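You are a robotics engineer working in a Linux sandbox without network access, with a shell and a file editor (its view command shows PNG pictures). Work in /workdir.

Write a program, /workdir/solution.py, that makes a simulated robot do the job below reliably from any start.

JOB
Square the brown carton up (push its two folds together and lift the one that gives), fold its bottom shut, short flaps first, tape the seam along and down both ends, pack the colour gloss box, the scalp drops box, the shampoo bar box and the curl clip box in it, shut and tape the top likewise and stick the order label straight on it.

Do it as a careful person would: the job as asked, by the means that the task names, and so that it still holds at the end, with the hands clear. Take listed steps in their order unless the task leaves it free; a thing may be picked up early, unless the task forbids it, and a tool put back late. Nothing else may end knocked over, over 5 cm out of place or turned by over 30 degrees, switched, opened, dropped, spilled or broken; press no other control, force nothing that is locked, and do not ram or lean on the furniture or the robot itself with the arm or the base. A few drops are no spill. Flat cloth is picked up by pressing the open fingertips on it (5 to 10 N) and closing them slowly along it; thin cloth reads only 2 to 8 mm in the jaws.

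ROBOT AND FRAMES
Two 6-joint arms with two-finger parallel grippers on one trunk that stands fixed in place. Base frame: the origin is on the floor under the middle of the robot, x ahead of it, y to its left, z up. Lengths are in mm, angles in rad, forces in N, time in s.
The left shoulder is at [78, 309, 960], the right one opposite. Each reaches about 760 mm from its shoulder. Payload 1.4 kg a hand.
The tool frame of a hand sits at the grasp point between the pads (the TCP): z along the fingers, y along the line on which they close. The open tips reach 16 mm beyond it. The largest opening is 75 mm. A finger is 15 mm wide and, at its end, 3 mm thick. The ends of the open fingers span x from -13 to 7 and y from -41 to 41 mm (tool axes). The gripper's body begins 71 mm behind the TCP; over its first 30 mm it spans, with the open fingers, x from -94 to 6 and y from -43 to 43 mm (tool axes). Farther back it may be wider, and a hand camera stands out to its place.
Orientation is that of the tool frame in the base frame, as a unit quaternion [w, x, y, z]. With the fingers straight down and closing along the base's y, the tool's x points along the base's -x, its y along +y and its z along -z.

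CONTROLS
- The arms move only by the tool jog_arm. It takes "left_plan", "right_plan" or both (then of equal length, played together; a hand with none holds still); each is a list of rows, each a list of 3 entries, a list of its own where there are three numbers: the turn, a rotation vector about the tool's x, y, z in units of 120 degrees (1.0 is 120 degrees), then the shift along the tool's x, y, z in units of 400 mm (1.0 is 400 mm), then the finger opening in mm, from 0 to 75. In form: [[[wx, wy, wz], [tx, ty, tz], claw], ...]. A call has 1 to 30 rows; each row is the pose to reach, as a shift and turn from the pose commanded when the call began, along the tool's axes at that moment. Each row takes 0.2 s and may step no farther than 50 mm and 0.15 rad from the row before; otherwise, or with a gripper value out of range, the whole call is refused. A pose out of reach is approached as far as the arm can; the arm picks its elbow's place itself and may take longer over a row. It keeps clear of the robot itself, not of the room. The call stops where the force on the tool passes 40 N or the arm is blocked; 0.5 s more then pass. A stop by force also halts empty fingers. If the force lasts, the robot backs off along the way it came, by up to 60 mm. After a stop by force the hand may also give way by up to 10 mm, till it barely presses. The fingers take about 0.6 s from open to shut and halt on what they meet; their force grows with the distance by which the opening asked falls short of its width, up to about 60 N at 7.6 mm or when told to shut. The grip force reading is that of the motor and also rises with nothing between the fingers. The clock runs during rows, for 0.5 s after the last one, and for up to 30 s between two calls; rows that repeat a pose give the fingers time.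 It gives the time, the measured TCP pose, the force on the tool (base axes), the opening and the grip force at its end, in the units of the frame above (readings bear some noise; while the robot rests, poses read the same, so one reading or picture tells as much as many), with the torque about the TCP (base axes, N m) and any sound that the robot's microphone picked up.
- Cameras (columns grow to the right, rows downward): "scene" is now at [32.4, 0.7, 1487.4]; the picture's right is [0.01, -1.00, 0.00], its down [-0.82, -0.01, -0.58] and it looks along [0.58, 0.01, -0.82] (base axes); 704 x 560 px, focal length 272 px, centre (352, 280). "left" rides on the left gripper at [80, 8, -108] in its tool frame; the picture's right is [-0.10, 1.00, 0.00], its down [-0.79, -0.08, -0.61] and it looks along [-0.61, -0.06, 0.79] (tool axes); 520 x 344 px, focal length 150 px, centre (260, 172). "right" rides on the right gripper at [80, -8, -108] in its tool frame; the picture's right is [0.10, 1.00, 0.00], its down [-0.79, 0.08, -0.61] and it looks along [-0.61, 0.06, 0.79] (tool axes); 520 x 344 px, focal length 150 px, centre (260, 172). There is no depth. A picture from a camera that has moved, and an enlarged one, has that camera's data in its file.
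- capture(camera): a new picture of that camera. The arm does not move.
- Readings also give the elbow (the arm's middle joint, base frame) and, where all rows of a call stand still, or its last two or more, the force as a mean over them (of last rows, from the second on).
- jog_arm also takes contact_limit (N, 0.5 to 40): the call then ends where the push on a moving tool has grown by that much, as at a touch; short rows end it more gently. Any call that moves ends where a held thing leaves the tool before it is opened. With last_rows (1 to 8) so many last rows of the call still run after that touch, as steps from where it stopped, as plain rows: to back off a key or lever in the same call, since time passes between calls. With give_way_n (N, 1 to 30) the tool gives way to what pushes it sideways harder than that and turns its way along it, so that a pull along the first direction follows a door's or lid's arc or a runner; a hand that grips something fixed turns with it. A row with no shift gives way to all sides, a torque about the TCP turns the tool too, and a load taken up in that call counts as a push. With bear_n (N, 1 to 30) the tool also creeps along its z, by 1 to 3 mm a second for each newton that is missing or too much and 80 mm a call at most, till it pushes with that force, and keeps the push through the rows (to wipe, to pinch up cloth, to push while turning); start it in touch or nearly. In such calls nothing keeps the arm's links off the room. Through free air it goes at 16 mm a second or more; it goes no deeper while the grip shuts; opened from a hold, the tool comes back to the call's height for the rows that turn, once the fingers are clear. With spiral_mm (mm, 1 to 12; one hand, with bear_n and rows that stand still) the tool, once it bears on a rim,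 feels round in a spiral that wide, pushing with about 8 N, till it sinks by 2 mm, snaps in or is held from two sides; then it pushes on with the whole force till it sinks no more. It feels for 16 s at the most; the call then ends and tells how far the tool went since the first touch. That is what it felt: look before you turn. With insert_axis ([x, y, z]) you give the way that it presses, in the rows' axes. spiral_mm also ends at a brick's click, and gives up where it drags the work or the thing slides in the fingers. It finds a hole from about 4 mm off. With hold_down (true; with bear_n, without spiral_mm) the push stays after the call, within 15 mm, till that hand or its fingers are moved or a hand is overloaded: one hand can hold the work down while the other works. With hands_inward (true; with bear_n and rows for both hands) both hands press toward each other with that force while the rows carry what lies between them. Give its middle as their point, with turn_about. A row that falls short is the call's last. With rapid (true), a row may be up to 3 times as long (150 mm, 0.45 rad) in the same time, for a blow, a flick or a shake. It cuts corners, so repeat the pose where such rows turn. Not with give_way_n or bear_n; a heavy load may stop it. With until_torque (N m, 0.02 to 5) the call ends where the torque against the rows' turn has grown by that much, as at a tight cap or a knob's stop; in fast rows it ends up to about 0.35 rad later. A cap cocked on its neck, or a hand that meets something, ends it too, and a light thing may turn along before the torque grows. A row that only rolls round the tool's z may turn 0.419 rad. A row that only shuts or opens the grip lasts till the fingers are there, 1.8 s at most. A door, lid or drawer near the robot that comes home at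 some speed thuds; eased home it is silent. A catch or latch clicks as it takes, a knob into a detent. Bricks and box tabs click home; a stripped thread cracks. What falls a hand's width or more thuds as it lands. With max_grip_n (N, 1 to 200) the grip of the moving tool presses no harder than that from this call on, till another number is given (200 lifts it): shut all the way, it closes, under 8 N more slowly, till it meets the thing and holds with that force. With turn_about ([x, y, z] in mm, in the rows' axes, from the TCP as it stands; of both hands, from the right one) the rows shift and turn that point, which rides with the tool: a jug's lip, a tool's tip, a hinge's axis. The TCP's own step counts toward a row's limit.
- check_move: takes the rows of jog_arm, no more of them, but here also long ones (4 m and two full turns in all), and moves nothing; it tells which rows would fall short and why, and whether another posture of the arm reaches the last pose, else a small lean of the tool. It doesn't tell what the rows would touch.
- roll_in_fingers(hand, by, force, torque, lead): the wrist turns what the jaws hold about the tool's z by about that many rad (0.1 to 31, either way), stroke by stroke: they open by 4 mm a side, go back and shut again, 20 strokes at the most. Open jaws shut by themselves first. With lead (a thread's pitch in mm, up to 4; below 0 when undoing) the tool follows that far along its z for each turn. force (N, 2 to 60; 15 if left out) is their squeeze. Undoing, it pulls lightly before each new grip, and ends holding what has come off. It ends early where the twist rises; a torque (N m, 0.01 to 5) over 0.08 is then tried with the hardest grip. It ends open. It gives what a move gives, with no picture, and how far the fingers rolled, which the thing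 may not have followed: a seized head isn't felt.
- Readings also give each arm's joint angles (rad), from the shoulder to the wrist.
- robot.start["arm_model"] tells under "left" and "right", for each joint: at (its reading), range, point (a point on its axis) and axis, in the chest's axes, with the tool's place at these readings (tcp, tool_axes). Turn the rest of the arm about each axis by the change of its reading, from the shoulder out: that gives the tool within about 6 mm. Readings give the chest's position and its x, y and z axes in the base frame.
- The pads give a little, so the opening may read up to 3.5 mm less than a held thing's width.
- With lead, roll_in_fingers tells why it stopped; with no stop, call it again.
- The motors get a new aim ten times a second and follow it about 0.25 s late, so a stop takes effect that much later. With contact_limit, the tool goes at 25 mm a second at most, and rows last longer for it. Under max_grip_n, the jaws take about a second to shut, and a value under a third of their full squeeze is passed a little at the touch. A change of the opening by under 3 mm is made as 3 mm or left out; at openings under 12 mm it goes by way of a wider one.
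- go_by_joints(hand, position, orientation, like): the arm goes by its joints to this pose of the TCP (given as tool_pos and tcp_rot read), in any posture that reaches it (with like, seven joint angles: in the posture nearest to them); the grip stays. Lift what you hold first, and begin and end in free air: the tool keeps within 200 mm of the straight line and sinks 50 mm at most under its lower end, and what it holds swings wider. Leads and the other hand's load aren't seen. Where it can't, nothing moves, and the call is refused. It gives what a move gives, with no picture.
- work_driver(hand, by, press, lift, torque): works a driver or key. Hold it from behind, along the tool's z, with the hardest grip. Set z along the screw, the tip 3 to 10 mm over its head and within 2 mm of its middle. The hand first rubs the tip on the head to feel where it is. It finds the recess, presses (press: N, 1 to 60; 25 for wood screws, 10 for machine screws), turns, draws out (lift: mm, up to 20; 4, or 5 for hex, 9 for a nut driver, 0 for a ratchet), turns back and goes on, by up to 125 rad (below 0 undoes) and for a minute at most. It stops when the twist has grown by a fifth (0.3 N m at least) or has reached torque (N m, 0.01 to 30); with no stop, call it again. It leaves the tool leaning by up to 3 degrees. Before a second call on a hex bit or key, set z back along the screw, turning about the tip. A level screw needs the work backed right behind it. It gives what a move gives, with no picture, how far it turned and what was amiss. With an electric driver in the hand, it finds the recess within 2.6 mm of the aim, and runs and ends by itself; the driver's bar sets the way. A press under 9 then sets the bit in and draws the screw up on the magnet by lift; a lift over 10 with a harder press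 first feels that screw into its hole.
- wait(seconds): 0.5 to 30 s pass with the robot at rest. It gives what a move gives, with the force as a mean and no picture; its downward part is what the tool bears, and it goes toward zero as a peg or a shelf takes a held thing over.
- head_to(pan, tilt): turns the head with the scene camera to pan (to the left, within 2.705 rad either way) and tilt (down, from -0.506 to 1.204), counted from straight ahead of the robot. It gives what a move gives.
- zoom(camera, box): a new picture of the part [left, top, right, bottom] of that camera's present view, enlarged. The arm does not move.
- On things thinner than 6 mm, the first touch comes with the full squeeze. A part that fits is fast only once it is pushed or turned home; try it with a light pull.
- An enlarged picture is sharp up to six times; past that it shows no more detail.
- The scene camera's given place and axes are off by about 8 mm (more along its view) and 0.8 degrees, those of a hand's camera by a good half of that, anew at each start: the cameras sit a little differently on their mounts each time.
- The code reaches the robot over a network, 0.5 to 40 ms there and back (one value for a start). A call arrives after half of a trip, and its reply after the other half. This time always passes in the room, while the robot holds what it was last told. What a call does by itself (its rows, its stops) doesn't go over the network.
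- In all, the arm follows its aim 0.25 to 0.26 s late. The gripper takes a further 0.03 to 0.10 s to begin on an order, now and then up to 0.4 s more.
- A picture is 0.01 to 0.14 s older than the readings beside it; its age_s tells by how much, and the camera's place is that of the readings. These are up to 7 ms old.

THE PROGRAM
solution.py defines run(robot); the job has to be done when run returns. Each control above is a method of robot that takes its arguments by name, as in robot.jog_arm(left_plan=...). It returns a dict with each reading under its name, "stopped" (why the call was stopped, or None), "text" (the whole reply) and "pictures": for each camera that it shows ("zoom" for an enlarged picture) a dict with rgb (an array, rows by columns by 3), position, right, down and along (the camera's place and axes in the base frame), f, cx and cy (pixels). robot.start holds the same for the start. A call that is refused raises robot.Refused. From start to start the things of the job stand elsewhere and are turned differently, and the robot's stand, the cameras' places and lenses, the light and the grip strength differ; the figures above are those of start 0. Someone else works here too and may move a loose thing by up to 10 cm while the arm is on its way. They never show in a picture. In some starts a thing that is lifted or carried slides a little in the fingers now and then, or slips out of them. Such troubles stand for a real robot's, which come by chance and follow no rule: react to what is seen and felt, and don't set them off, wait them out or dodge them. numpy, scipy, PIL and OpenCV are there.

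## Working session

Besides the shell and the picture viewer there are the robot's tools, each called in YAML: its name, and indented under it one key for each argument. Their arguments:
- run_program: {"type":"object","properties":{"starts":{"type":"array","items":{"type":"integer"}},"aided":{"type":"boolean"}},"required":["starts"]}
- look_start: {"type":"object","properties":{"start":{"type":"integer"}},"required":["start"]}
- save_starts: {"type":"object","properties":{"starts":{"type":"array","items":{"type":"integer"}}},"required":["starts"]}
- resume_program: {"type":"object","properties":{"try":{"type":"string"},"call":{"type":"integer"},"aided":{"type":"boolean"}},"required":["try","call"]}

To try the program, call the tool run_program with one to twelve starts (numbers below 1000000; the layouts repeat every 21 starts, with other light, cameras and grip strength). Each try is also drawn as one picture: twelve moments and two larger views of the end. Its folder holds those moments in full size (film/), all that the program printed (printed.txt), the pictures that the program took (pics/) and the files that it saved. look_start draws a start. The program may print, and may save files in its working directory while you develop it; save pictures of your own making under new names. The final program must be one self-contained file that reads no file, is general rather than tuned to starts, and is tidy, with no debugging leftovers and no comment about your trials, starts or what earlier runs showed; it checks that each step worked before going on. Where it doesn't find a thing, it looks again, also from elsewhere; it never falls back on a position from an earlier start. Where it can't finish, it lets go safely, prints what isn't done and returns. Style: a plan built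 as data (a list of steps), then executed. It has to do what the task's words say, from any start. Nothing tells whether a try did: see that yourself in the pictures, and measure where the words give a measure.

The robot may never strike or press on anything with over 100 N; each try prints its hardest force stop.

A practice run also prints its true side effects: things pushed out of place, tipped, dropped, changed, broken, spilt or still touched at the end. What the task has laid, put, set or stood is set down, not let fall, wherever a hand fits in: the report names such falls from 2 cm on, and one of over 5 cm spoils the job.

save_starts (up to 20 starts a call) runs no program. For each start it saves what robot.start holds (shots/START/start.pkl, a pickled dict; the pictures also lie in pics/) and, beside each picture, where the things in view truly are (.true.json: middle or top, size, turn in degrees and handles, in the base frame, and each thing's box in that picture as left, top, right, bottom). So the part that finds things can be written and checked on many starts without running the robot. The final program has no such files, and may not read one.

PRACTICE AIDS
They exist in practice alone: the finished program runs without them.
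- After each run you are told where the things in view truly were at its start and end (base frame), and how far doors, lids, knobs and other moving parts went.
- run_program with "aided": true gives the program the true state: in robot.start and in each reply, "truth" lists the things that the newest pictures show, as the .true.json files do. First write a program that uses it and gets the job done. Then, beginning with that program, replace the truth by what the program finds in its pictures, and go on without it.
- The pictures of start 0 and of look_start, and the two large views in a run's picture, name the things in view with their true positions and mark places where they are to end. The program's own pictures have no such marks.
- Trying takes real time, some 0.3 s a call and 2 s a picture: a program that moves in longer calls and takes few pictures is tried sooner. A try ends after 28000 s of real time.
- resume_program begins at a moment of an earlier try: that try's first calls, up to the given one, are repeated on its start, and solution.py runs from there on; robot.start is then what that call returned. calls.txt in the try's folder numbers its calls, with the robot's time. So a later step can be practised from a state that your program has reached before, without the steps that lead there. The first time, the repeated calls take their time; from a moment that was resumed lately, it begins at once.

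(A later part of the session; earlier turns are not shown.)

```bash
cd /workdir && cat src/45_fit.py src/80_plan.py
```

```text
# ---------------------------------------------------------------- finding things in pictures

def ramp(value, low, high):
    return np.clip((value - low) / (high - low), 0, 1).astype(np.float32)


def hued(hue, spread, vivid):
    """Tells for each pixel, from 0 to 1, how well it has this hue and at least this saturation."""
    def tint(picture):
        h, s, v = picture.hsv
        return ramp(np.abs(wrap(h - hue)), spread + 4, spread - 4) * ramp(s, 0.6 * vivid, vivid) * ramp(v, 0.1, 0.2)
    return tint


def cardboard(picture):
    """Board is yellower and lighter than the other browns in view."""
    h, s, v = picture.hsv
    brown = hued(31, 19, 0.25)(picture) * ramp(s, 0.75, 0.65)
    shade = h + 12 * np.log(v + 0.02)
    middle = np.percentile(shade[brown > 0.5], (20, 97)).mean() if (brown > 0.5).any() else 0
    return brown * ramp(shade, middle - 5, middle + 5)


def white(picture):
    h, s, v = picture.hsv
    return ramp(s, 0.25, 0.15) * ramp(v, 0.45, 0.6)


def round_about(place, reach):
    return np.column_stack([place[:2] - reach, place[:2] + reach])


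def spots(picture, tint, parts, area, yaws):
    """Places on the table (x, y, yaw), the best first, where these parts, given about the origin,
    would cover what has this tint and leave bare what is round them."""
    height = np.mean([part.centre[2] for part in parts])
    eye = picture.p - vec(*np.mean(area, 1), 0)
    radius = max(np.linalg.norm(part.corners() - height * EZ, axis=1).max() for part in parts) * 1.4
    cell = max(3.0, radius / 60)
    half = int(radius / cell) + 6
    grid = np.stack(np.meshgrid(*(np.arange(low - half * cell, high + half * cell, cell) for low, high in area), [height], indexing="ij"), -1)[:, :, 0]
    pixels = picture.pixels(grid)
    plan = sample(tint(picture) * ~picture.hidden, pixels) * ((pixels >= 0) & (pixels < picture.size)).all(-1)
    rays = 3 * np.stack(np.meshgrid(*[cell * np.arange(-half, half + 1)] * 2, [height], indexing="ij"), -1).reshape(-1, 3) - 2 * eye
    matches = []
    for yaw in yaws:
        inside = np.any([part.hides(eye @ rot(EZ, yaw), rays @ rot(EZ, yaw)) for part in parts], 0).reshape(2 * half + 1, -1)
        ring = ndimage.binary_dilation(inside, iterations=5) & ~inside
        matches.append(cv2.filter2D(plan, -1, inside / inside.sum() - ring / ring.sum())[half:-half, half:-half])
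    match, turn, grid = np.max(matches, 0), np.argmax(matches, 0), grid[half:-half, half:-half, :2]
    enough, places = max(0.6 * match.max(), 0.12), []
    while match.max() >= enough and len(places) < 6:
        best = np.unravel_index(match.argmax(), match.shape)
        places.append(vec(*grid[best], yaws[turn[best]]))
        match[np.linalg.norm(grid - grid[best], axis=-1) < 80] = 0
    return places


def edge_marks(picture, solids, others, spacing):
    """Pieces of the solids' edges that are open to the camera: each one's solid, its middle in that solid's axes and in space, and its run."""
    marks = []
    for k, solid in enumerate(solids):
        for a, b in solid.edges(picture.p):
            count = int(norm(b - a) / spacing + 0.7)
            middles = [a + (i + 0.5) / count * (b - a) for i in range(count)]
            marks += [(k, *middle, *solid.at(*middle), *(solid.axes @ (b - a) / count)) for middle in middles]
    marks = np.array(marks).reshape(-1, 10)
    marks = marks[(picture.depth(marks[:, 4:7]) > 40) & ~np.any([solid.hides(picture.p, marks[:, 4:7]) for solid in solids + others], 0)]
    return marks[:, 0].astype(int), *np.split(marks[:, 1:], 3, axis=1)


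def edge_like(contrast):
    return contrast**2 / (contrast**2 + 0.08**2)


def edge_maps(picture):
    """For twelve directions, by how much more each pixel looks like an edge that runs so than like one across it."""
    (by_row, by_column), blur = np.gradient(picture.tones, axis=(0, 1)), max(picture.f / 140, 2)
    maps = np.array([edge_like(2 * np.linalg.norm(by_row * cos(a) - by_column * sin(a), axis=2)) for a in range(0, 180, 15)], np.float32)
    maps = np.array([cv2.GaussianBlur(cv2.dilate(plane, np.ones((int(blur) | 1,) * 2)), (0, 0), blur / 2) for plane in maps - np.roll(maps, 6, axis=0)])
    return np.pad(((maps - 0.12) * ~picture.hidden)[:, 1:-1, 1:-1], ((0, 0), (1, 1), (1, 1)))


def sweep(picture, maps, solids, others, middle, reach, twists):
    """The shift (x, y) of up to reach and the twist about middle with which the solids' edges best lie on the picture's."""
    _, _, points, runs = edge_marks(picture, solids, others, 16)
    shifts, found = np.array(grid((-reach, reach + 1, 6), (-reach, reach + 1, 6), (0, 1))), []
    for twist in twists:
        at, run = middle + (points - middle) @ rot(EZ, twist).T, runs @ rot(EZ, twist).T
        ways = np.arctan2(*(picture.pixels(at + run) - picture.pixels(at)).T[::-1]) * 12 / np.pi
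        column, row = np.clip(picture.pixels(shifts[:, None] + at) + 0.5, 0, picture.size - 1).astype(int).T
        scores = maps[ways.round().astype(int)[:, None] % 12, row, column].sum(0)
        found.append((scores.max(), vec(*shifts[scores.argmax(), :2], twist)))
    return max(found, key=lambda pair: pair[0])[1]


class Tracing:
    """The edges of some solids that a picture should show, and how much like an edge it looks across each, within so many mm."""

    def __init__(self, picture, solids, others, tint, reach):
        self.picture = picture
        scale = picture.f / max(picture.depth(np.mean([solid.centre for solid in solids], 0)), 80)
        owner, local, points, runs = edge_marks(picture, solids, others, max(4.0, 6 / scale))
        at, run = picture.pixels(points), picture.pixels(points + runs / 2) - picture.pixels(points - runs / 2)
        length = np.linalg.norm(run, axis=1)
        column, row = np.clip(at, 0, picture.size - 1).astype(int).T
        shown = (length > 1.5) & ((at > 3) & (at < picture.size - 4)).all(1) & ~picture.hidden[row, column]
        self.owner, self.local, self.at, self.run = owner[shown], local[shown], at[shown], run[shown]
        self.normal = (run[shown] / length[shown, None]) @ [(0, 1), (-1, 0)]
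        self.span = int(reach * scale) + 3
        self.profiles = self.across(solids, tint, max(0.6, scale * reach / 12)) if shown.any() else np.zeros((0, 2 * self.span + 1))

    def points(self, solids):
        centres, axes = (np.array([getattr(solid, k) for solid in solids])[self.owner] for k in ("centre", "axes"))
        return centres + np.einsum("nij,nj->ni", axes, self.local)

    def across(self, solids, tint, blur):
        picture = self.picture
        lines = self.at[:, None] + np.arange(-self.span - 1, self.span + 2)[:, None] * self.normal[:, None]

        def read(image):
            return np.mean([sample(image, lines + f * self.run[:, None]) for f in (-0.6, -0.3, 0, 0.3, 0.6)], 0)

        tones = read(picture.tones)
        contrast = np.linalg.norm(tones[:, 2:] - tones[:, :-2], axis=2)
        profiles = edge_like(contrast) * (0.6 + 0.4 * contrast / ndimage.maximum_filter1d(contrast + 1e-6, 7, axis=1))
        if tint is not None:
            beside = [picture.beyond(self.at + side * 2 * self.normal) for side in (1, -1)]
            inward = np.subtract(*(np.any([solid.hides(picture.p, rays) for solid in solids], 0).astype(float) for rays in beside))
            step = ndimage.gaussian_filter1d(read(tint(picture))[:, 1:-1], 1.5 * blur + 0.5, axis=1, order=1) * 2.5 * (1.5 * blur + 0.5)
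            profiles = profiles + inward[:, None] * step
        return ndimage.gaussian_filter1d(profiles, blur, axis=1)

    def offsets(self, solids):
        """How far, in pixels, the edges of these solids lie from the marked ones."""
        return ((self.picture.pixels(self.points(solids)) - self.at) * self.normal).sum(1)

    def scores(self, offsets):
        place = np.clip(offsets + self.span, 0, 2 * self.span - 1e-6)
        low, rows = place.astype(int), np.arange(len(self.owner))
        return self.profiles[rows, low] * (1 - place + low) + self.profiles[rows, low + 1] * (place - low)


def fit(shape, guess, doubt, pictures, others=(), tint=None, reaches=(30, 10, 4)):
    """The values, within some of their doubt of the guess, for which the edges of shape's solids lie on edges in the pictures.

    It also gives how well they then do, about 0.2 where there is nothing and over 0.5 where the thing is.
    """
    rng, x, doubt = np.random.default_rng(0), np.zeros(len(guess)), vec(*doubt)
    for reach in reaches:
        tracings = [Tracing(picture, shape(guess + x * doubt), list(others), tint, reach) for picture in pictures]
        nudged = [shape(guess + (x + 0.01 * step) * doubt) for step in np.eye(len(x))]
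        slopes = [np.array([tracing.offsets(solids) / 0.01 for solids in nudged]) for tracing in tracings]
        spread = np.minimum(1.5, 0.6 / (np.hstack([np.abs(slope) / tracing.span for slope, tracing in zip(slopes, tracings)]).max(1, initial=1e-6)))
        best = np.zeros(len(x))
        for size in np.geomspace(1, 0.04, 22):
            trials = best + size * spread * rng.normal(size=(160, len(x))) * (rng.random((160, len(x))) < rng.random((160, 1))**2 + 1 / len(x))
            trials[0] = best
            score = sum(tracing.scores(trials @ slope).sum(1) for slope, tracing in zip(slopes, tracings))
            best = trials[np.argmax(score - 0.5 * ((x + trials)**2).sum(1))]
        x = x + best
    scores = np.concatenate([tracing.scores(best @ slope) for slope, tracing in zip(slopes, tracings)])
    return guess + x * doubt, float(scores.sum() / (len(scores) + 10))


def block(centre, size, kind=Solid, axes=np.eye(3)):
    return kind(vec(*centre), axes, vec(*size))


@dataclass
class Kind:
    """What a thing looks like, and how well its edges must fit for it to count as seen.

    Its parts are given in its own axes: those that show, those that have its tint, and those that take room.
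    """
    size: tuple
    tint: callable = None
    sure: float = 0.8
    foot: float = TABLE
    yaws: range = range(-90, 90, 5)
    shown: list = None
    tinted: list = None
    bulk: list = None

    def __post_init__(self):
        self.shown = self.shown or [block(ZERO, self.size)]
        self.tinted, self.bulk = self.tinted or self.shown, self.bulk or self.shown

    def at(self, x, y, yaw, rise=0.0):
        return standing(x, y, self.foot + rise, yaw, self.size)

    def parts(self, place):
        return [self.at(*place).bears(part) for part in self.shown]

    def guesses(self, area, picture):
        """Places in the area where it may be; each is tried again by itself, as the camera sees it from there."""
        parts = [self.at(0, 0, 0).bears(part) for part in self.tinted]
        return [again for place in spots(picture, self.tint, parts, area, self.yaws)
                for again in spots(picture, self.tint, parts, round_about(place, 30), self.yaws)[:1]]

    def confirm(self, place, pictures, others):
        """Its place (x, y, yaw, and if given its rise) near this one, as the pictures show it; None if it is not there."""
        place, score = fit(self.parts, place, (6, 6, 3, 4)[:len(place)], pictures, others, self.tint, (14, 7, 3))
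        log('   confirm', place, round(score, 2))
        return place if score > self.sure else None

    def seek(self, area, pictures, others):
        """Its place in this area of the first picture; None if it is not there."""
        reach, guesses = np.clip(max(self.size) / 6, 20, 60), self.guesses(area, pictures[0])
        for starts in (guesses, [place + vec(0, 0, turn * self.yaws.step) for place in guesses[:2] for turn in (-12, -6, 6, 12, 18)]):
            rough = [fit(self.parts, place, (reach / 2, reach / 2, 2 * self.yaws.step), pictures[:1] + pictures[1::3], others, self.tint, (reach, reach / 3, 6))
                     for place in starts]
            found = self.confirm(max(rough, key=lambda pair: pair[1])[0], pictures, others) if rough else None
            if found is not None:
                return found
        return None


FLAT = Carton(ZERO, np.column_stack([EY, EZ, EX]), 2.0)
FLAT_KIND = Kind((LENGTH, WIDTH, 0), cardboard, 0.5, 0.0, range(45, 136, 5), FLAT.placed(0, 0, 0).solids())
GUN_RED = [block((-90, -17.5, -1), (128, 25, 22)), block(ROLL + 24 * EZ, (75, 75, 1), Drum)]
EASEL = block((-29, 0, 0), (2, 420, 297), axes=rot(EY, 27))
KINDS = {
    **{name: Kind(size, hued(*tint)) for (name, size), tint in zip(BOXES.items(), ((264, 18, 0.3), (145, 28, 0.25), (56, 11, 0.35), (322, 27, 0.17)))},
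    GUN: Kind((307, 125, 58), hued(0, 12, 0.45), 0.68, yaws=range(-180, 180, 5), tinted=GUN_RED,
              shown=GUN_RED + [block(ROLL, (107, 107, 48), Drum), block(ROLLER, (24, 24, 54), Drum), block(ROLL + 26 * EZ, (28, 28, 5), Drum)],
              bulk=[block((-90, -17.5, -4), (128, 25, 40)), block(ROLL, (100, 100, 58)), block((110, -35, 0), (87, 55, 58))]),
    LABEL: Kind((114, 76, 0.8), white, 0.9, TABLE + 74.6),
    "label feeder": Kind((118, 120, 75)),
    "leaflet": Kind((193, 420, 265), white, 0.8, yaws=range(-30, 31, 3), shown=[EASEL], tinted=[block((-45, 0, -125), (110, 430, 2))],
                    bulk=[replace(EASEL, size=vec(8, 420, 297)), block((67, 0, 0), (60, 420, 265))]),
    "table": Kind((700, 1200, 25), hued(27, 13, 0.38), 0.45, TABLE - 25, range(-2, 3))}


def kind_for(name, thing):
    """A box looks as its present size has it, whichever face it lies on."""
    return Kind(tuple(thing.size), KINDS[name].tint) if name in BOXES else KINDS[name]




# ---------------------------------------------------------------- the plan

ATTEMPTS = 4


@dataclass
class Step:
    what: str
    do: callable
    args: tuple = ()


PLAN = [Step("look the table over", survey),
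        Step("make room for the carton", make_room),
        Step("square the carton up", square_up),
        Step("fold the bottom's short flaps", fold_short, (BOTTOM,)),
        Step("fold the bottom's long flaps", fold_long, (BOTTOM,)),
        Step("tape the bottom over one end", tape, (BOTTOM,)),
        Step("tape the bottom over the other end", tape, (BOTTOM,)),
        Step("turn the carton upright", turn_upright),
        *(Step(f"pack the {name}", pack, (name,)) for name in BOXES),
        Step("fold the top's short flaps", fold_short, (TOP,)),
        Step("fold the top's long flaps", fold_long, (TOP,)),
        Step("tape the top over one end", tape, (TOP,)),
        Step("tape the top over the other end", tape, (TOP,)),
        Step("lay the label on the carton", lay_label),
        Step("press the label down", press_label),
        Step("put the tape gun back", return_gun)]


def let_go(job, for_good):
    """After a mishap: stop pushing, let go of what should not be held, put back what is, and take the hands away.

    The label, which would stick wherever it is put, stays in the hand while there is another try.
    """
    body = job.body
    for hand in SIDE:
        body.halt(hand)
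    if job.slipped():
        note_fall(job)
    body.move(**{h: Way(grip=min(arm.width + 30, OPEN) if job.idle(h) and not arm.goal.grip and arm.width > 1 else None) for h, arm in body.arms.items()},
              hold=3)
    for hand in SIDE:
        with suppress(Crowded):
            body.back_off(hand, job.solids())
    with suppress(Failed):
        job.park(*filter(job.idle, SIDE))
    if job.held and (job.held.name != LABEL or for_good):
        put_back(job)
    job.park(*filter(job.idle, SIDE))


def attempt(job, step):
    """Whether the step was done; after a mishap it is begun again from a new look."""
    for k in range(1, ATTEMPTS + 1):
        try:
            step.do(job, *step.args)
            return True
        except (Failed, job.body.robot.Refused) as mishap:
            print(f"{step.what}: {mishap}")
            log('MISHAP', step.what, mishap, '#', job.body.robot.n)
        for _ in range(3):
            with suppress(Failed, job.body.robot.Refused):
                let_go(job, k == ATTEMPTS)
                break
        else:
            break
    return False


def run(robot):
    job = Job(robot)
    for k, step in enumerate(PLAN):
        if not attempt(job, step):
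            print("Not done: " + "; ".join(left.what for left in PLAN[k:]) + ".")
            return
    print("The carton is packed, taped and labelled.")
```

```bash
cd /workdir && cat src/64_carry.py src/76_pack.py
```

```text
# ---------------------------------------------------------------- taking, carrying and dragging

PACKING_REACH = 515.0


@dataclass(eq=False)
class Hold:
    """The tool's place and axes in a thing's own axes, the thing's width there, and by how much the jaws open wider."""
    p: np.ndarray
    R: np.ndarray
    width: float
    spare: float

    def on(self, thing, share=1.0):
        return Way(thing.at(*self.p), thing.axes @ self.R, min(self.width + share * self.spare, OPEN), ZERO, ZERO)


def on_handle(lean, side, back=0):
    return Hold(HANDLE - back * EX, frame(sin(lean) * EX - cos(lean) * EZ, y=side * EY), 22, 44)


def on_box(size, shift, lean, side):
    R = frame(rot(EX, lean) @ -EZ, y=side * EX)
    return Hold(vec(0, shift * size[1], size[2] / 2 - 15) - TIP * R[:, 2], R, size[0], 24)


def holds_of(name, size):
    """The ways to take a thing from above, each with its cost."""
    if name == GUN:
        holds = [(abs(lean) / 400 + back / 100, on_handle(lean, side, back)) for lean, side, back in product(range(-20, 41, 10), (1, -1), (0, 15, 30))]
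        spheres = hand_spheres("right", 66)
        return [(cost, hold) for cost, hold in holds if gaps(np.column_stack([hold.p + spheres[:, :3] @ hold.R.T, spheres[:, 3]]), KINDS[GUN].bulk[1:]).min() > 12]
    return [(abs(shift) / 3 + abs(lean) / 600, on_box(size, shift, lean, side))
            for shift, lean, side in product((0, -0.15, 0.15, -0.3, 0.3), (0, -10, 10, -20, 20, -32, 32, -45, 45, -56, 56), (1, -1))]


def load_of(name, seat):
    if name == GUN:
        return Load(GUN_WEIGHT, seat.at(*GUN_MASS_CENTRE), np.array([(*seat.at(*sphere[:3]), sphere[3]) for sphere in GUN_SPHERES]))
    if name == LABEL:
        return Load(0.0, seat.centre, np.array([(*seat.at(x, y, -sag), 18) for x, sag in ((0, 10), (42, 28)) for y in (-22, 22)]))
    return Load(0.6, seat.centre, np.array([(*seat.at(0, f * seat.size[1], 0), 0.62 * seat.size[0]) for f in (-0.35, 0, 0.35)]))


def way_down(job, thing):
    """The shifts from its place through which a thing comes down to it; into the carton, well off the flap at the nearer end."""
    carton = job.carton
    if not carton.holds(thing):
        return [55 * EZ, 6 * EZ]
    rim = carton.centre[2] + HEIGHT / 2 - thing.corners()[:, 2].min()
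    inward = 14 * np.sign(carton.along @ (carton.centre - thing.centre)) * carton.along
    return [inward + (rim + above) * EZ for above in (FLAP + 14, FLAP / 2, -12)] + [6 * EZ]


def hold_eases(job, name, thing, hand, hold, share):
    """How easily a hand takes or leaves a thing at this place, with the jaws so far open."""
    way, solids = hold.on(thing, share), job.solids(name)
    yield from job.body.eases(hand, [(way.moved(shift), solids) for shift in (ZERO, *way_down(job, thing)[:-1])], job.carton.holds(thing))
    yield gaps(job.body.arms[hand].spheres_at(way)[:6], job.solids(name, "table")).min() / 4 + 0.6


def best_carry(job, name, thing, goals, hands=tuple(SIDE), enough=np.inf):
    """The hand, the hold and the goal, of these (cost, goal) pairs, with which the thing is most easily carried; and the ease."""
    picks = [(cost, hand, hold, least(hold_eases(job, name, thing, hand, hold, 1))) for hand in hands for cost, hold in holds_of(name, thing.size)]

    def checks(option):
        hand, hold, goal, ease = option
        yield ease
        yield from hold_eases(job, name, goal, hand, hold, 0.25)

    options = [(cost + more, (hand, hold, goal, ease)) for cost, hand, hold, ease in picks if ease > 0 for more, goal in goals]
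    option, ease = best_of(options, checks, enough)
    return option and option[:3], ease


def either_way(box, cost=0.0):
    return [(cost, replace(box, axes=box.axes @ rot(EZ, turn))) for turn in (0, 180)]


def take(job, name, hand, hold):
    body, arm, known = job.body, job.body.arms[hand], job.things[name]
    job.travel(exact=1, **{hand: hold.on(known).moved(55 * EZ)})
    thing = seen_from(job, hand, name, known)
    if thing is None:
        raise Failed(f"the {name} is no longer where it was")
    body.move(**{hand: hold.on(thing).moved(26 * EZ)}, step=15, exact=1)
    body.move(**{hand: hold.on(thing)}, step=10, exact=2, tag='down')
    if arm.miss()[0] > 8:
        raise Failed(f"the fingers do not get round the {name}")
    body.move(**{hand: Way(grip=0.0)}, hold=9, max_grip_n=200 if name == GUN else 14, tag='shut')
    if abs(arm.width - hold.width + 1) > 4:
        raise Failed(f"the {name} is not in the fingers")
    job.held = Held(name, hand, hold, thing, arm.tool.local(thing))
    arm.load = load_of(name, job.held.seat)
    del job.things[name]
    body.move(**{hand: arm.goal.moved(55 * EZ)}, step=12, hold=1, tag='lift')
    check_held(job)


def check_held(job):
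    if job.slipped():
        raise Failed(f"the {job.held.name} has slipped out")


def note_fall(job):
    """What has slipped out lies about under the hand."""
    held, arm = job.held, job.body.arms[job.held.hand]
    job.things[held.name] = kind_for(held.name, held.seat).at(*place_of(arm.tool.bears(held.seat)))
    job.held, arm.load = None, Load()


def reseat(job):
    """See how the thing now sits in the fingers, unless the gripper hides most of it: it may have slid or turned between them."""
    check_held(job)
    held, arm = job.held, job.body.arms[job.held.hand]
    if held.seat.centre[0] < -40:
        return
    kind = kind_for(held.name, held.seat)
    picture = job.eyes.look(held.hand)

    def seat(v):
        return Solid(v[:3], turned(v[3:]), ZERO).bears(held.seat)

    v, score = fit(lambda v: [arm.tool.bears(seat(v)).bears(part) for part in kind.shown], np.zeros(6), (5, 1, 5, 0.01, 0.07, 0.01),
                   [picture], [], kind.tint, (16, 7, 3))
    log('   reseat', v[:3], np.degrees(v[3:]), round(score, 2)); seat_truth(job, seat(v))
    if score > 0.6:
        held.seat = seat(v)
        arm.load = load_of(held.name, held.seat)


def put(job, goal):
    body, held, shifts = job.body, job.held, way_down(job, goal)
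    hand, arm = held.hand, job.body.arms[held.hand]
    job.travel(exact=1, **{hand: held.at(goal).moved(shifts[0])})
    reseat(job)
    way = held.at(goal)
    for shift in shifts:
        body.move(**{hand: way.moved(shift)}, step=10, exact=2, tag='lower')
        check_held(job)
        if arm.miss()[0] > (25 if held.name == GUN else 14):
            raise Failed(f"the {held.name} does not get down to its place")
    arm.load = Load()
    body.move(**{hand: way.moved(ZERO, -(5 if held.name == GUN else 1.5) * EZ)}, step=3, hold=2, tag='set')
    free = replace(way, grip=min(arm.width + (40 if held.name == GUN else 12), OPEN))
    body.move(**{hand: free}, hold=2, max_grip_n=200)
    job.held, job.things[held.name] = None, goal
    body.move(**{hand: free.moved(25 * EZ)}, step=8, exact=1, tag='free')
    body.move(**{hand: [free.moved(shift) for shift in shifts[-2::-1]]}, step=15)


def put_back(job):
    """Set the held thing down where it was taken from, or as near there as there is room."""
    held, solids, others = job.held, job.solids(), job.solids("table")

    def checks(goal):
        parts = [goal.bears(part) for part in kind_for(held.name, goal).bulk]
        yield min(job.on_table(parts) - job.on_table([held.origin]), job.on_table(parts), 0) / 10 + 1
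        yield clearance(parts, others) / 5
        yield from (4 * ease for ease in job.body.eases(held.hand, [(held.at(goal).moved(shift), solids) for shift in way_down(job, goal)], True))

    goals = [(norm(shift) / 400, held.origin.moved(shift)) for shift in grid((-150, 151, 30), (-150, 151, 30), (0, 1, 1))]
    put(job, best_of(goals, checks)[0])


def carry(job, name, hand, hold, goal):
    log('carry', name, hand, hold.p, hold.R[:, 2].round(2).tolist(), place_of(job.things[name]), '->', place_of(goal))
    take(job, name, hand, hold)
    put(job, goal)


def plan_drag(job, name, courses):
    among = job.solids(), job.solids(name)
    return job.aim(lambda h, R: [(touching(courses[h][k], -EZ, R), among[k]) for k in (0, -1)], dict.fromkeys(courses, downward(48)))


def drag(job, name, courses, force):
    """Drag a thing over the table with a fingertip of one or both hands pressed on it, through each hand's points."""
    body, R = job.body, feasible(plan_drag(job, name, courses), f"drag the {name}")

    def at(k, push):
        return {h: touching(points[k], -EZ, R[h], push) for h, points in courses.items()}

    job.travel(**at(0, -35))
    body.move(**at(0, -8), exact=2)
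    body.move(**at(0, force), hold=1, tag='press')
    body.move(**{h: [touching(b, -EZ, R[h], force).moved(ZERO, force * (0.3 * unit(b - a + 1e-6) - EZ)) for a, b in zip(points, points[1:])]
                 for h, points in courses.items()}, step=6, hold=1, tag='slid')
    body.move(**at(-1, 0))
    body.move(**at(-1, -40))


def drag_box(job, name, point, shift):
    points = [point, point + shift]
    hand = max(SIDE, key=lambda h: plan_drag(job, name, {h: points})[1] - max(norm(p - shoulder_of(h)) for p in points) / 300)
    drag(job, name, {hand: points}, 8)


def draw_near(job, name):
    """Drag a box that neither hand can take to where one can."""
    box, others = job.things[name], job.solids(name, "table")

    def checks(shift):
        yield job.on_table([box.moved(shift)]) / 15
        yield clearance([box.moved(f * shift) for f in (0.3, 0.6, 1)], others) / 8
        yield best_carry(job, name, box.moved(shift), [(0, box.moved(shift))], enough=1)[1]

    shifts = [far * heading(way) for far in (50, 80, 110, 140) for way in range(100, 261, 16)]
    shift = feasible(best_of([(norm(shift) / 400, shift) for shift in shifts], checks, 1), f"get at the {name}")
    log('draw near', name, box.centre, shift)
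    drag_box(job, name, box.at(0, 0, box.size[2] / 2) - box.size[0] / 5 * unit(shift), shift)
    job.things[name] = box.moved(shift)


def plan_aside(job, name):
    """The carry that takes a box to a free place left of the carton's work, where the left hand can take it aslant to pack it; and its ease."""
    (near, _), (_, left) = job.top()
    box, others, goals = job.things[name], job.solids(name, "table"), []
    for x, y, turn in grid((near + 40, 640, 25), (job.lane + 20, left - 20, 25), (-20, 21, 20)):
        out = vec(x, y, 0) - level(shoulder_of("left"))
        spot = standing(x, y, TABLE, azimuth(out) - 90 + turn, box.size)
        if job.on_table([spot]) > 10 and spot.corners()[:, 1].min() > job.lane and (room := clearance([spot], others)) > 26:
            cost = max(abs(norm(out) - 420) - 70, 0) / 300 + abs(turn) / 200 + min(room, 80) / 600 + (left - y) / 1500
            goals += either_way(spot, cost + 1 - least(hold_eases(job, name, spot, "left", on_box(box.size, 0.15, 45, -1), 1)))
    return best_carry(job, name, box, goals, enough=0.9)


def set_aside(job, name):
    for _ in range(3):
        how, ease = plan_aside(job, name)
        if ease > 0.25:
            return carry(job, name, *how)
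        draw_near(job, name)
        find(job, name)
    raise Failed(f"no way to set the {name} aside")


def make_room(job):
    """Choose where the carton is to be worked on and where to be packed, and set the boxes that lie in its way aside."""
    fixed, near = job.solids("carton", "table", *BOXES), job.top()[0, 0]
    wanted = vec(420, -150) + max(near - 335, 0) * vec(1, 0.8)

    def checks(xy):
        yield (gaps(np.array([(*xy, z, 0) for z in (760, 820, 900)]), fixed).min() - 140) / 30

    spots = grid((near + 85, wanted[0] + 1, 5), (-250, -50, 10))
    job.work_spot = feasible(best_of([(norm(xy - wanted) / 300, xy) for xy in spots], checks), "stand the carton on the table")
    ahead = max(near + 65, 380) - shoulder_of("left")[0]
    job.packing_spot = shoulder_of("left")[:2] + vec(ahead, -np.sqrt(PACKING_REACH**2 - ahead**2))
    job.lane = max(job.work_spot[1] + 190, job.packing_spot[1] + 165, job.carton.creases()[0][1] + 100)
    log('spots', job.work_spot, job.packing_spot, 'lane', job.lane)
    for name in BOXES:
        find(job, name)
    while strays := [name for name in BOXES if job.things[name].corners()[:, 1].min() < job.lane - 12]:
        name = max(strays, key=lambda name: plan_aside(job, name)[1] - job.things[name].centre[0] / 5000)
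        set_aside(job, name)
        find(job, name)


# ---------------------------------------------------------------- packing

# Two stacks at the right end leave room to bend the left flap well past shut.
# Each box's place along the seam and aside, the height of what it lies on, and how it is tipped to keep the fingers off the wall.
SLOTS = dict(zip(BOXES, ((-42, 26, 0, 5), (-50, -26, 0, 5), (-60, 27, 36, 8), (-60, -30, 36, 8))))


def slot(carton, name, tipped=False):
    along, aside, under, tip = SLOTS[name]
    x, y, _ = on_seam(carton, along, 0, aside)
    box = standing(x, y, TABLE + 2 * BOARD + 0.75 + under, azimuth(seam_way(carton)) - 90, BOXES[name])
    return replace(box, axes=box.axes @ rot(EY, -np.sign(aside) * tip), centre=box.centre + sin(tip) * 18 * EZ) if tipped else box


def plan_packing(job, name):
    return best_carry(job, name, job.things[name], either_way(slot(job.carton, name, True)))


def pack(job, name):
    measure(job, flaps=[(wall, TOP) for wall in WALLS])
    bring(job, job.packing_spot, nearest_yaw(job.carton, WORK_YAW))
    find(job, name)
    how, ease = plan_packing(job, name)
    if ease < 0.25:
        set_aside(job, name)
        find(job, name)
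        how = feasible(plan_packing(job, name), f"pack the {name}")
    carry(job, name, *how)
    box = seen_from(job, how[0], name, slot(job.carton, name))
    del job.things[name]
    job.carton.goods[name] = job.carton.shell.local(box or slot(job.carton, name))
```

```bash
cd /workdir && cat src/74_tape.py; cat dev/resurvey.py dev/sum.sh dev/lg.sh dev/all.sh dev/cases.py
```

```text
# ---------------------------------------------------------------- taping

HALF = LENGTH / 2 + BOARD
WORKING_HOLD = on_handle(20, -1)


def gun_eases(job, gun):
    yield from hold_eases(job, GUN, gun, "right", WORKING_HOLD, 1)


def turn_gun_handy(job):
    """Lay the gun so that the right hand can take it the way that it works with it."""
    home, others = job.things[GUN], job.solids(GUN, "table", "carton")
    work = np.array([(*job.work_spot, TABLE + 30, 0)])
    goals = []
    for dx, dy, yaw in grid((-210, 31, 30), (-120, 91, 30), (20, 71, 10)):
        gun = KINDS[GUN].at(home.centre[0] + dx, home.centre[1] + dy, yaw)
        parts = [gun.bears(part) for part in KINDS[GUN].bulk]
        if job.on_table(parts) > 0 and gaps(work, parts).min() > 215 and clearance(parts, others) > 25 and (ease := least(gun_eases(job, gun))) > 0.3:
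            goals.append((norm((dx, dy)) / 600 + abs(yaw - home.yaw) / 300 + 1 - ease, gun))
    carry(job, GUN, *feasible(best_carry(job, GUN, home, goals, ["right"]), "turn the tape gun"))


def take_gun(job):
    gun = find(job, GUN)
    job.gun_home = job.gun_home or gun
    if least(gun_eases(job, gun)) < 0.3:
        turn_gun_handy(job)
        find(job, GUN)
    take(job, GUN, "right", WORKING_HOLD)


def return_gun(job):
    for _ in range(3):
        gun = find(job, GUN)
        if norm(gun.centre - job.gun_home.centre) < 15 and abs(wrap(gun.yaw - job.gun_home.yaw)) < 8:
            return
        carry(job, GUN, *feasible(best_carry(job, GUN, gun, [(0, job.gun_home)], ["right"]), "put the tape gun back"))
    raise Failed("the tape gun does not get back to its place")


def rolling(job, along, above, pitch, ahead=0.0, down=0.0):
    """The gun with its roller so far along the seam and above it, its handle so steeply ahead, and pushing so hard ahead and down."""
    d = seam_way(job.carton)
    u, w = -cos(pitch) * d - sin(pitch) * EZ, cos(pitch) * EZ - sin(pitch) * d
    axes, roller, force = np.column_stack([u, w, np.cross(u, w)]), on_seam(job.carton, along, above), ahead * d - down * EZ
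    way = job.held.at(Solid(roller - axes @ ROLLER, axes, ZERO), force)
    return replace(way, torque=np.cross(roller - way.p, force) / 1000)


def roll_on(job, points, **pace):
    job.body.move(right=[rolling(job, *point) for point in points], hold=1, **pace, tag='roll')
    check_held(job)
    if (job.body.right.goal.p - job.body.right.p) @ seam_way(job.carton) > 24:
        raise Failed("the tape gun is caught")


def roll_up(job):
    """Up the right end, and lightly over its edge, where the roller would else catch on the flaps' ends or leap ahead."""
    roll_on(job, [(-HALF - 12, -58, 125, 6)] * 2, step=4)
    roll_on(job, [(-HALF - 12, -6, 125, 6, -1)], step=3)
    roll_on(job, [(-HALF - 12, 24, 115), (-HALF + 10, 22, 100)], step=5, turn=4, exact=2)
    roll_on(job, [(-HALF + 10, 12, 100, 0, 6)] * 2, step=3)


def shows_tape(picture, points, across):
    """Whether at each of these points the picture is much less blue than the bare board to the sides of it."""
    def blueness(*offsets):
        patches = [np.array(points) + offset * across for offset in offsets]
        return np.median(sample(picture.tones, picture.pixels(np.array(patches))) @ vec(0, 0, -1), axis=0)

    log('   tape', (blueness(-60, -50, 50, 60) - blueness(-12, -8, 8, 12)).round(2).tolist())
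    return (blueness(-60, -50, 50, 60) - blueness(-12, -8, 8, 12) > 0.15).all()


def check_tape(job, end):
    """See that tape lies on the right half of the seam, and well down the right end."""
    job.carton = job.carton.folded(WALLS, end, 90)
    job.park()
    carton = measure(job, job.carton.folded(LONG, end, 52), shear=1)
    d = seam_way(carton)
    across = np.cross(d, EZ)
    if not shows_tape(job.eyes.look("scene", carton.centre, 400), [on_seam(carton, along) for along in range(-105, 16, 10)], across):
        raise Failed("the tape does not lie along the seam")
    picture = view(job, "right", on_seam(carton, -HALF, -30), d - 0.4 * EZ, 230, 220)
    if not shows_tape(picture, [on_seam(carton, -HALF, -below) for below in (14, 22, 30, 38, 46)], across):
        raise Failed("the tape does not reach down the end")


def stroke(job, end):
    """Tape one end wall from below, over its edge and on along the seam, while the left hand holds the carton and its flaps."""
    body, carton = job.body, measure(job, *(job.carton.folded(LONG, end, angle) for angle in (52, 90)), shear=1)
    if min(carton.flaps[name, end] for name in LONG) < 90:
        fold_long(job, end)
    wall = max((name for name in SHORT if (name, end) not in job.taped), key=lambda name: carton.wall(name).axes[:, 1] @ heading(WORK_YAW))
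    bring(job, job.work_spot, WORK_YAW + 180 * (wall == "left"), 30)
    take_gun(job)
    hold_shut(job, end, rolling(job, -32, 12, 80))
    job.travel(right=rolling(job, -HALF - 45, -58, 125))
    reseat(job)
    body.move(right=rolling(job, -HALF - 22, -58, 125), step=10, exact=2, tag='near')
    roll_up(job)
    roll_on(job, [(-60, 12, 85, 1.5, 6), (-32, 12, 80, 1.5, 6)], step=6, turn=3)
    body.move(left=[body.left.goal.moved(ZERO, ZERO), body.left.goal.moved(45 * unit(EZ - body.left.goal.R[:, 2]), ZERO)], step=15)
    job.park("left")
    roll_on(job, [(40, 12, 70, 1.5, 6)], step=8)
    body.move(right=[rolling(job, 40, 12, 70), rolling(job, 40, 55, 70)], step=8)
    job.stroked = wall
    put_back(job)


def tape(job, end):
    if not job.stroked:
        stroke(job, end)
    wall, job.stroked = job.stroked, None
    check_tape(job, end)
    job.taped.add((wall, end))


"""survey() again on the pictures that a run took: job, pictures = resurvey(run)"""
exec(open('/workdir/dev/data.py').read())
def resurvey(run, quiet=False):
    D=load(run)[:25]; cache=f'/tmp/rs_{run}.pkl'
    class R: pass
    r=R(); r.start=dict(scalars(D[0]['read']),pictures={'scene':D[0]['shot'],'left':D[4]['shot'],'right':D[14]['shot']})
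    job=Job(r); last=job.body.last; L=[]; M.log=lambda *a:L.append(a)
    for h,a in job.body.arms.items():
        d=D[4 if h=='left' else 14]; g=Picture.given(h,d['shot']); p,Rr=chain(h,np.delete(d['read'][h+'_joint angles'],2))[:2]; job.eyes.mounts[h]=((g.p-p)@Rr,Rr.T@g.R)
    keep={}
    def look_round(job):
        if os.path.exists(cache):
            out,mounts,joints=pickle.load(open(cache,'rb')); job.eyes.correct(mounts,joints); return out
        shots=[]
        for d in D[1:24]:
            p=placed(job,d); shots.append((p,job.body.arms[p.camera].reading if p.camera in SIDE else None,landmarks(p)))
        job.body.take(last); out=calibrate(job.eyes,shots)
        pickle.dump((out,job.eyes.mounts,{h:(a.zero,a.shift) for h,a in job.body.arms.items()}),open(cache,'wb')); return out
    M.look_round=look_round; job.eyes.look=lambda c,*a:(lambda p:(job.body.take(last),p)[1])(placed(job,D[24]))
    sl=M.__dict__.setdefault('_sl',M.set_level)
    def set_level(job,p): keep['p']=sl(job,p); return keep['p']
    M.set_level=set_level; err=None
    try: survey(job)
    except Failed as e: err=e
    T={t['name']:t for t in D[24]['truth'] or []}
    if not quiet: print(run,err,[l[2] for l in L if 'confirm' in l[0]],[(job.things[n].centre[:2]-T[n]['centre'][:2]).round().tolist() for n in BOXES if n in job.things and n in T],place_of(job.carton),flush=True)
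    return job,keep.get('p')
if __name__=='__main__':
    os.chdir('/tmp')
    for run in sys.argv[1:]: resurvey(run)
#!/bin/bash
# sum.sh RUN : one compact block per start
for d in /workdir/runs/$1_start*; do
  echo "--- $(basename $d): $(grep '^==' $d/out.txt | tail -1)"
  grep -n "MISHAP\|STOP\|TEXT\|!! reach\|no route\|Error\|^==" $d/out.txt | sed 's/  */ /g' | awk -F'[: ]' '{ if ($2=="==") {last=$3} else {print "   [after " last "] " substr($0,1,150)} }' | head -${2:-12}
done
#!/bin/bash
# lg.sh run [n lines] [grep -v pattern]
d=$(ls -d /workdir/runs/$1 2>/dev/null || ls -d /workdir/runs/$1* | head -1); cut -c1-${W:-170} $d/out.txt | sed 's/  */ /g; s/np.float64//g' | grep -v "~~~\|File \|^cwd\|\^^^\|${3:-zzzz}" | tail -${2:-40}
#!/bin/bash
# all.sh last from K... : dry runs, two at a time
cp /workdir/solution.py /tmp/sol_fake.py; export OMP_NUM_THREADS=1; last=$1; from=$2; shift 2; [ $from = - ] && from=
printf '%s\n' "$@" | xargs -P2 -I{} sh -c "echo {} \$(python3 /workdir/dev/fake.py {} $last $from 2>&1 | tail -1) \$(grep -c '^carry' /tmp/fake/{}/out.txt) carries \$(grep -c '!!\|no route' /tmp/fake/{}/out.txt) warn \$(grep '^==' /tmp/fake/{}/out.txt | tail -1) \$(grep 'Failed:\|Error' /tmp/fake/{}/out.txt | tail -1)"
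"""Replay of recorded perception cases: for name, n, job, args, kw, shots in cases(run)"""
exec(open('/workdir/dev/data.py').read())
import base64
def cases(run, which=None):
    D = load(run)
    for line in open(rundir(run) + '/cases.txt'):
        name, n, frozen = pickle.loads(base64.b64decode(line))
        if which and name != which: continue
        job, a, k = thaw(frozen)
        yield name, n, job, a, k, [d for d in D if d['n'] > n]
```

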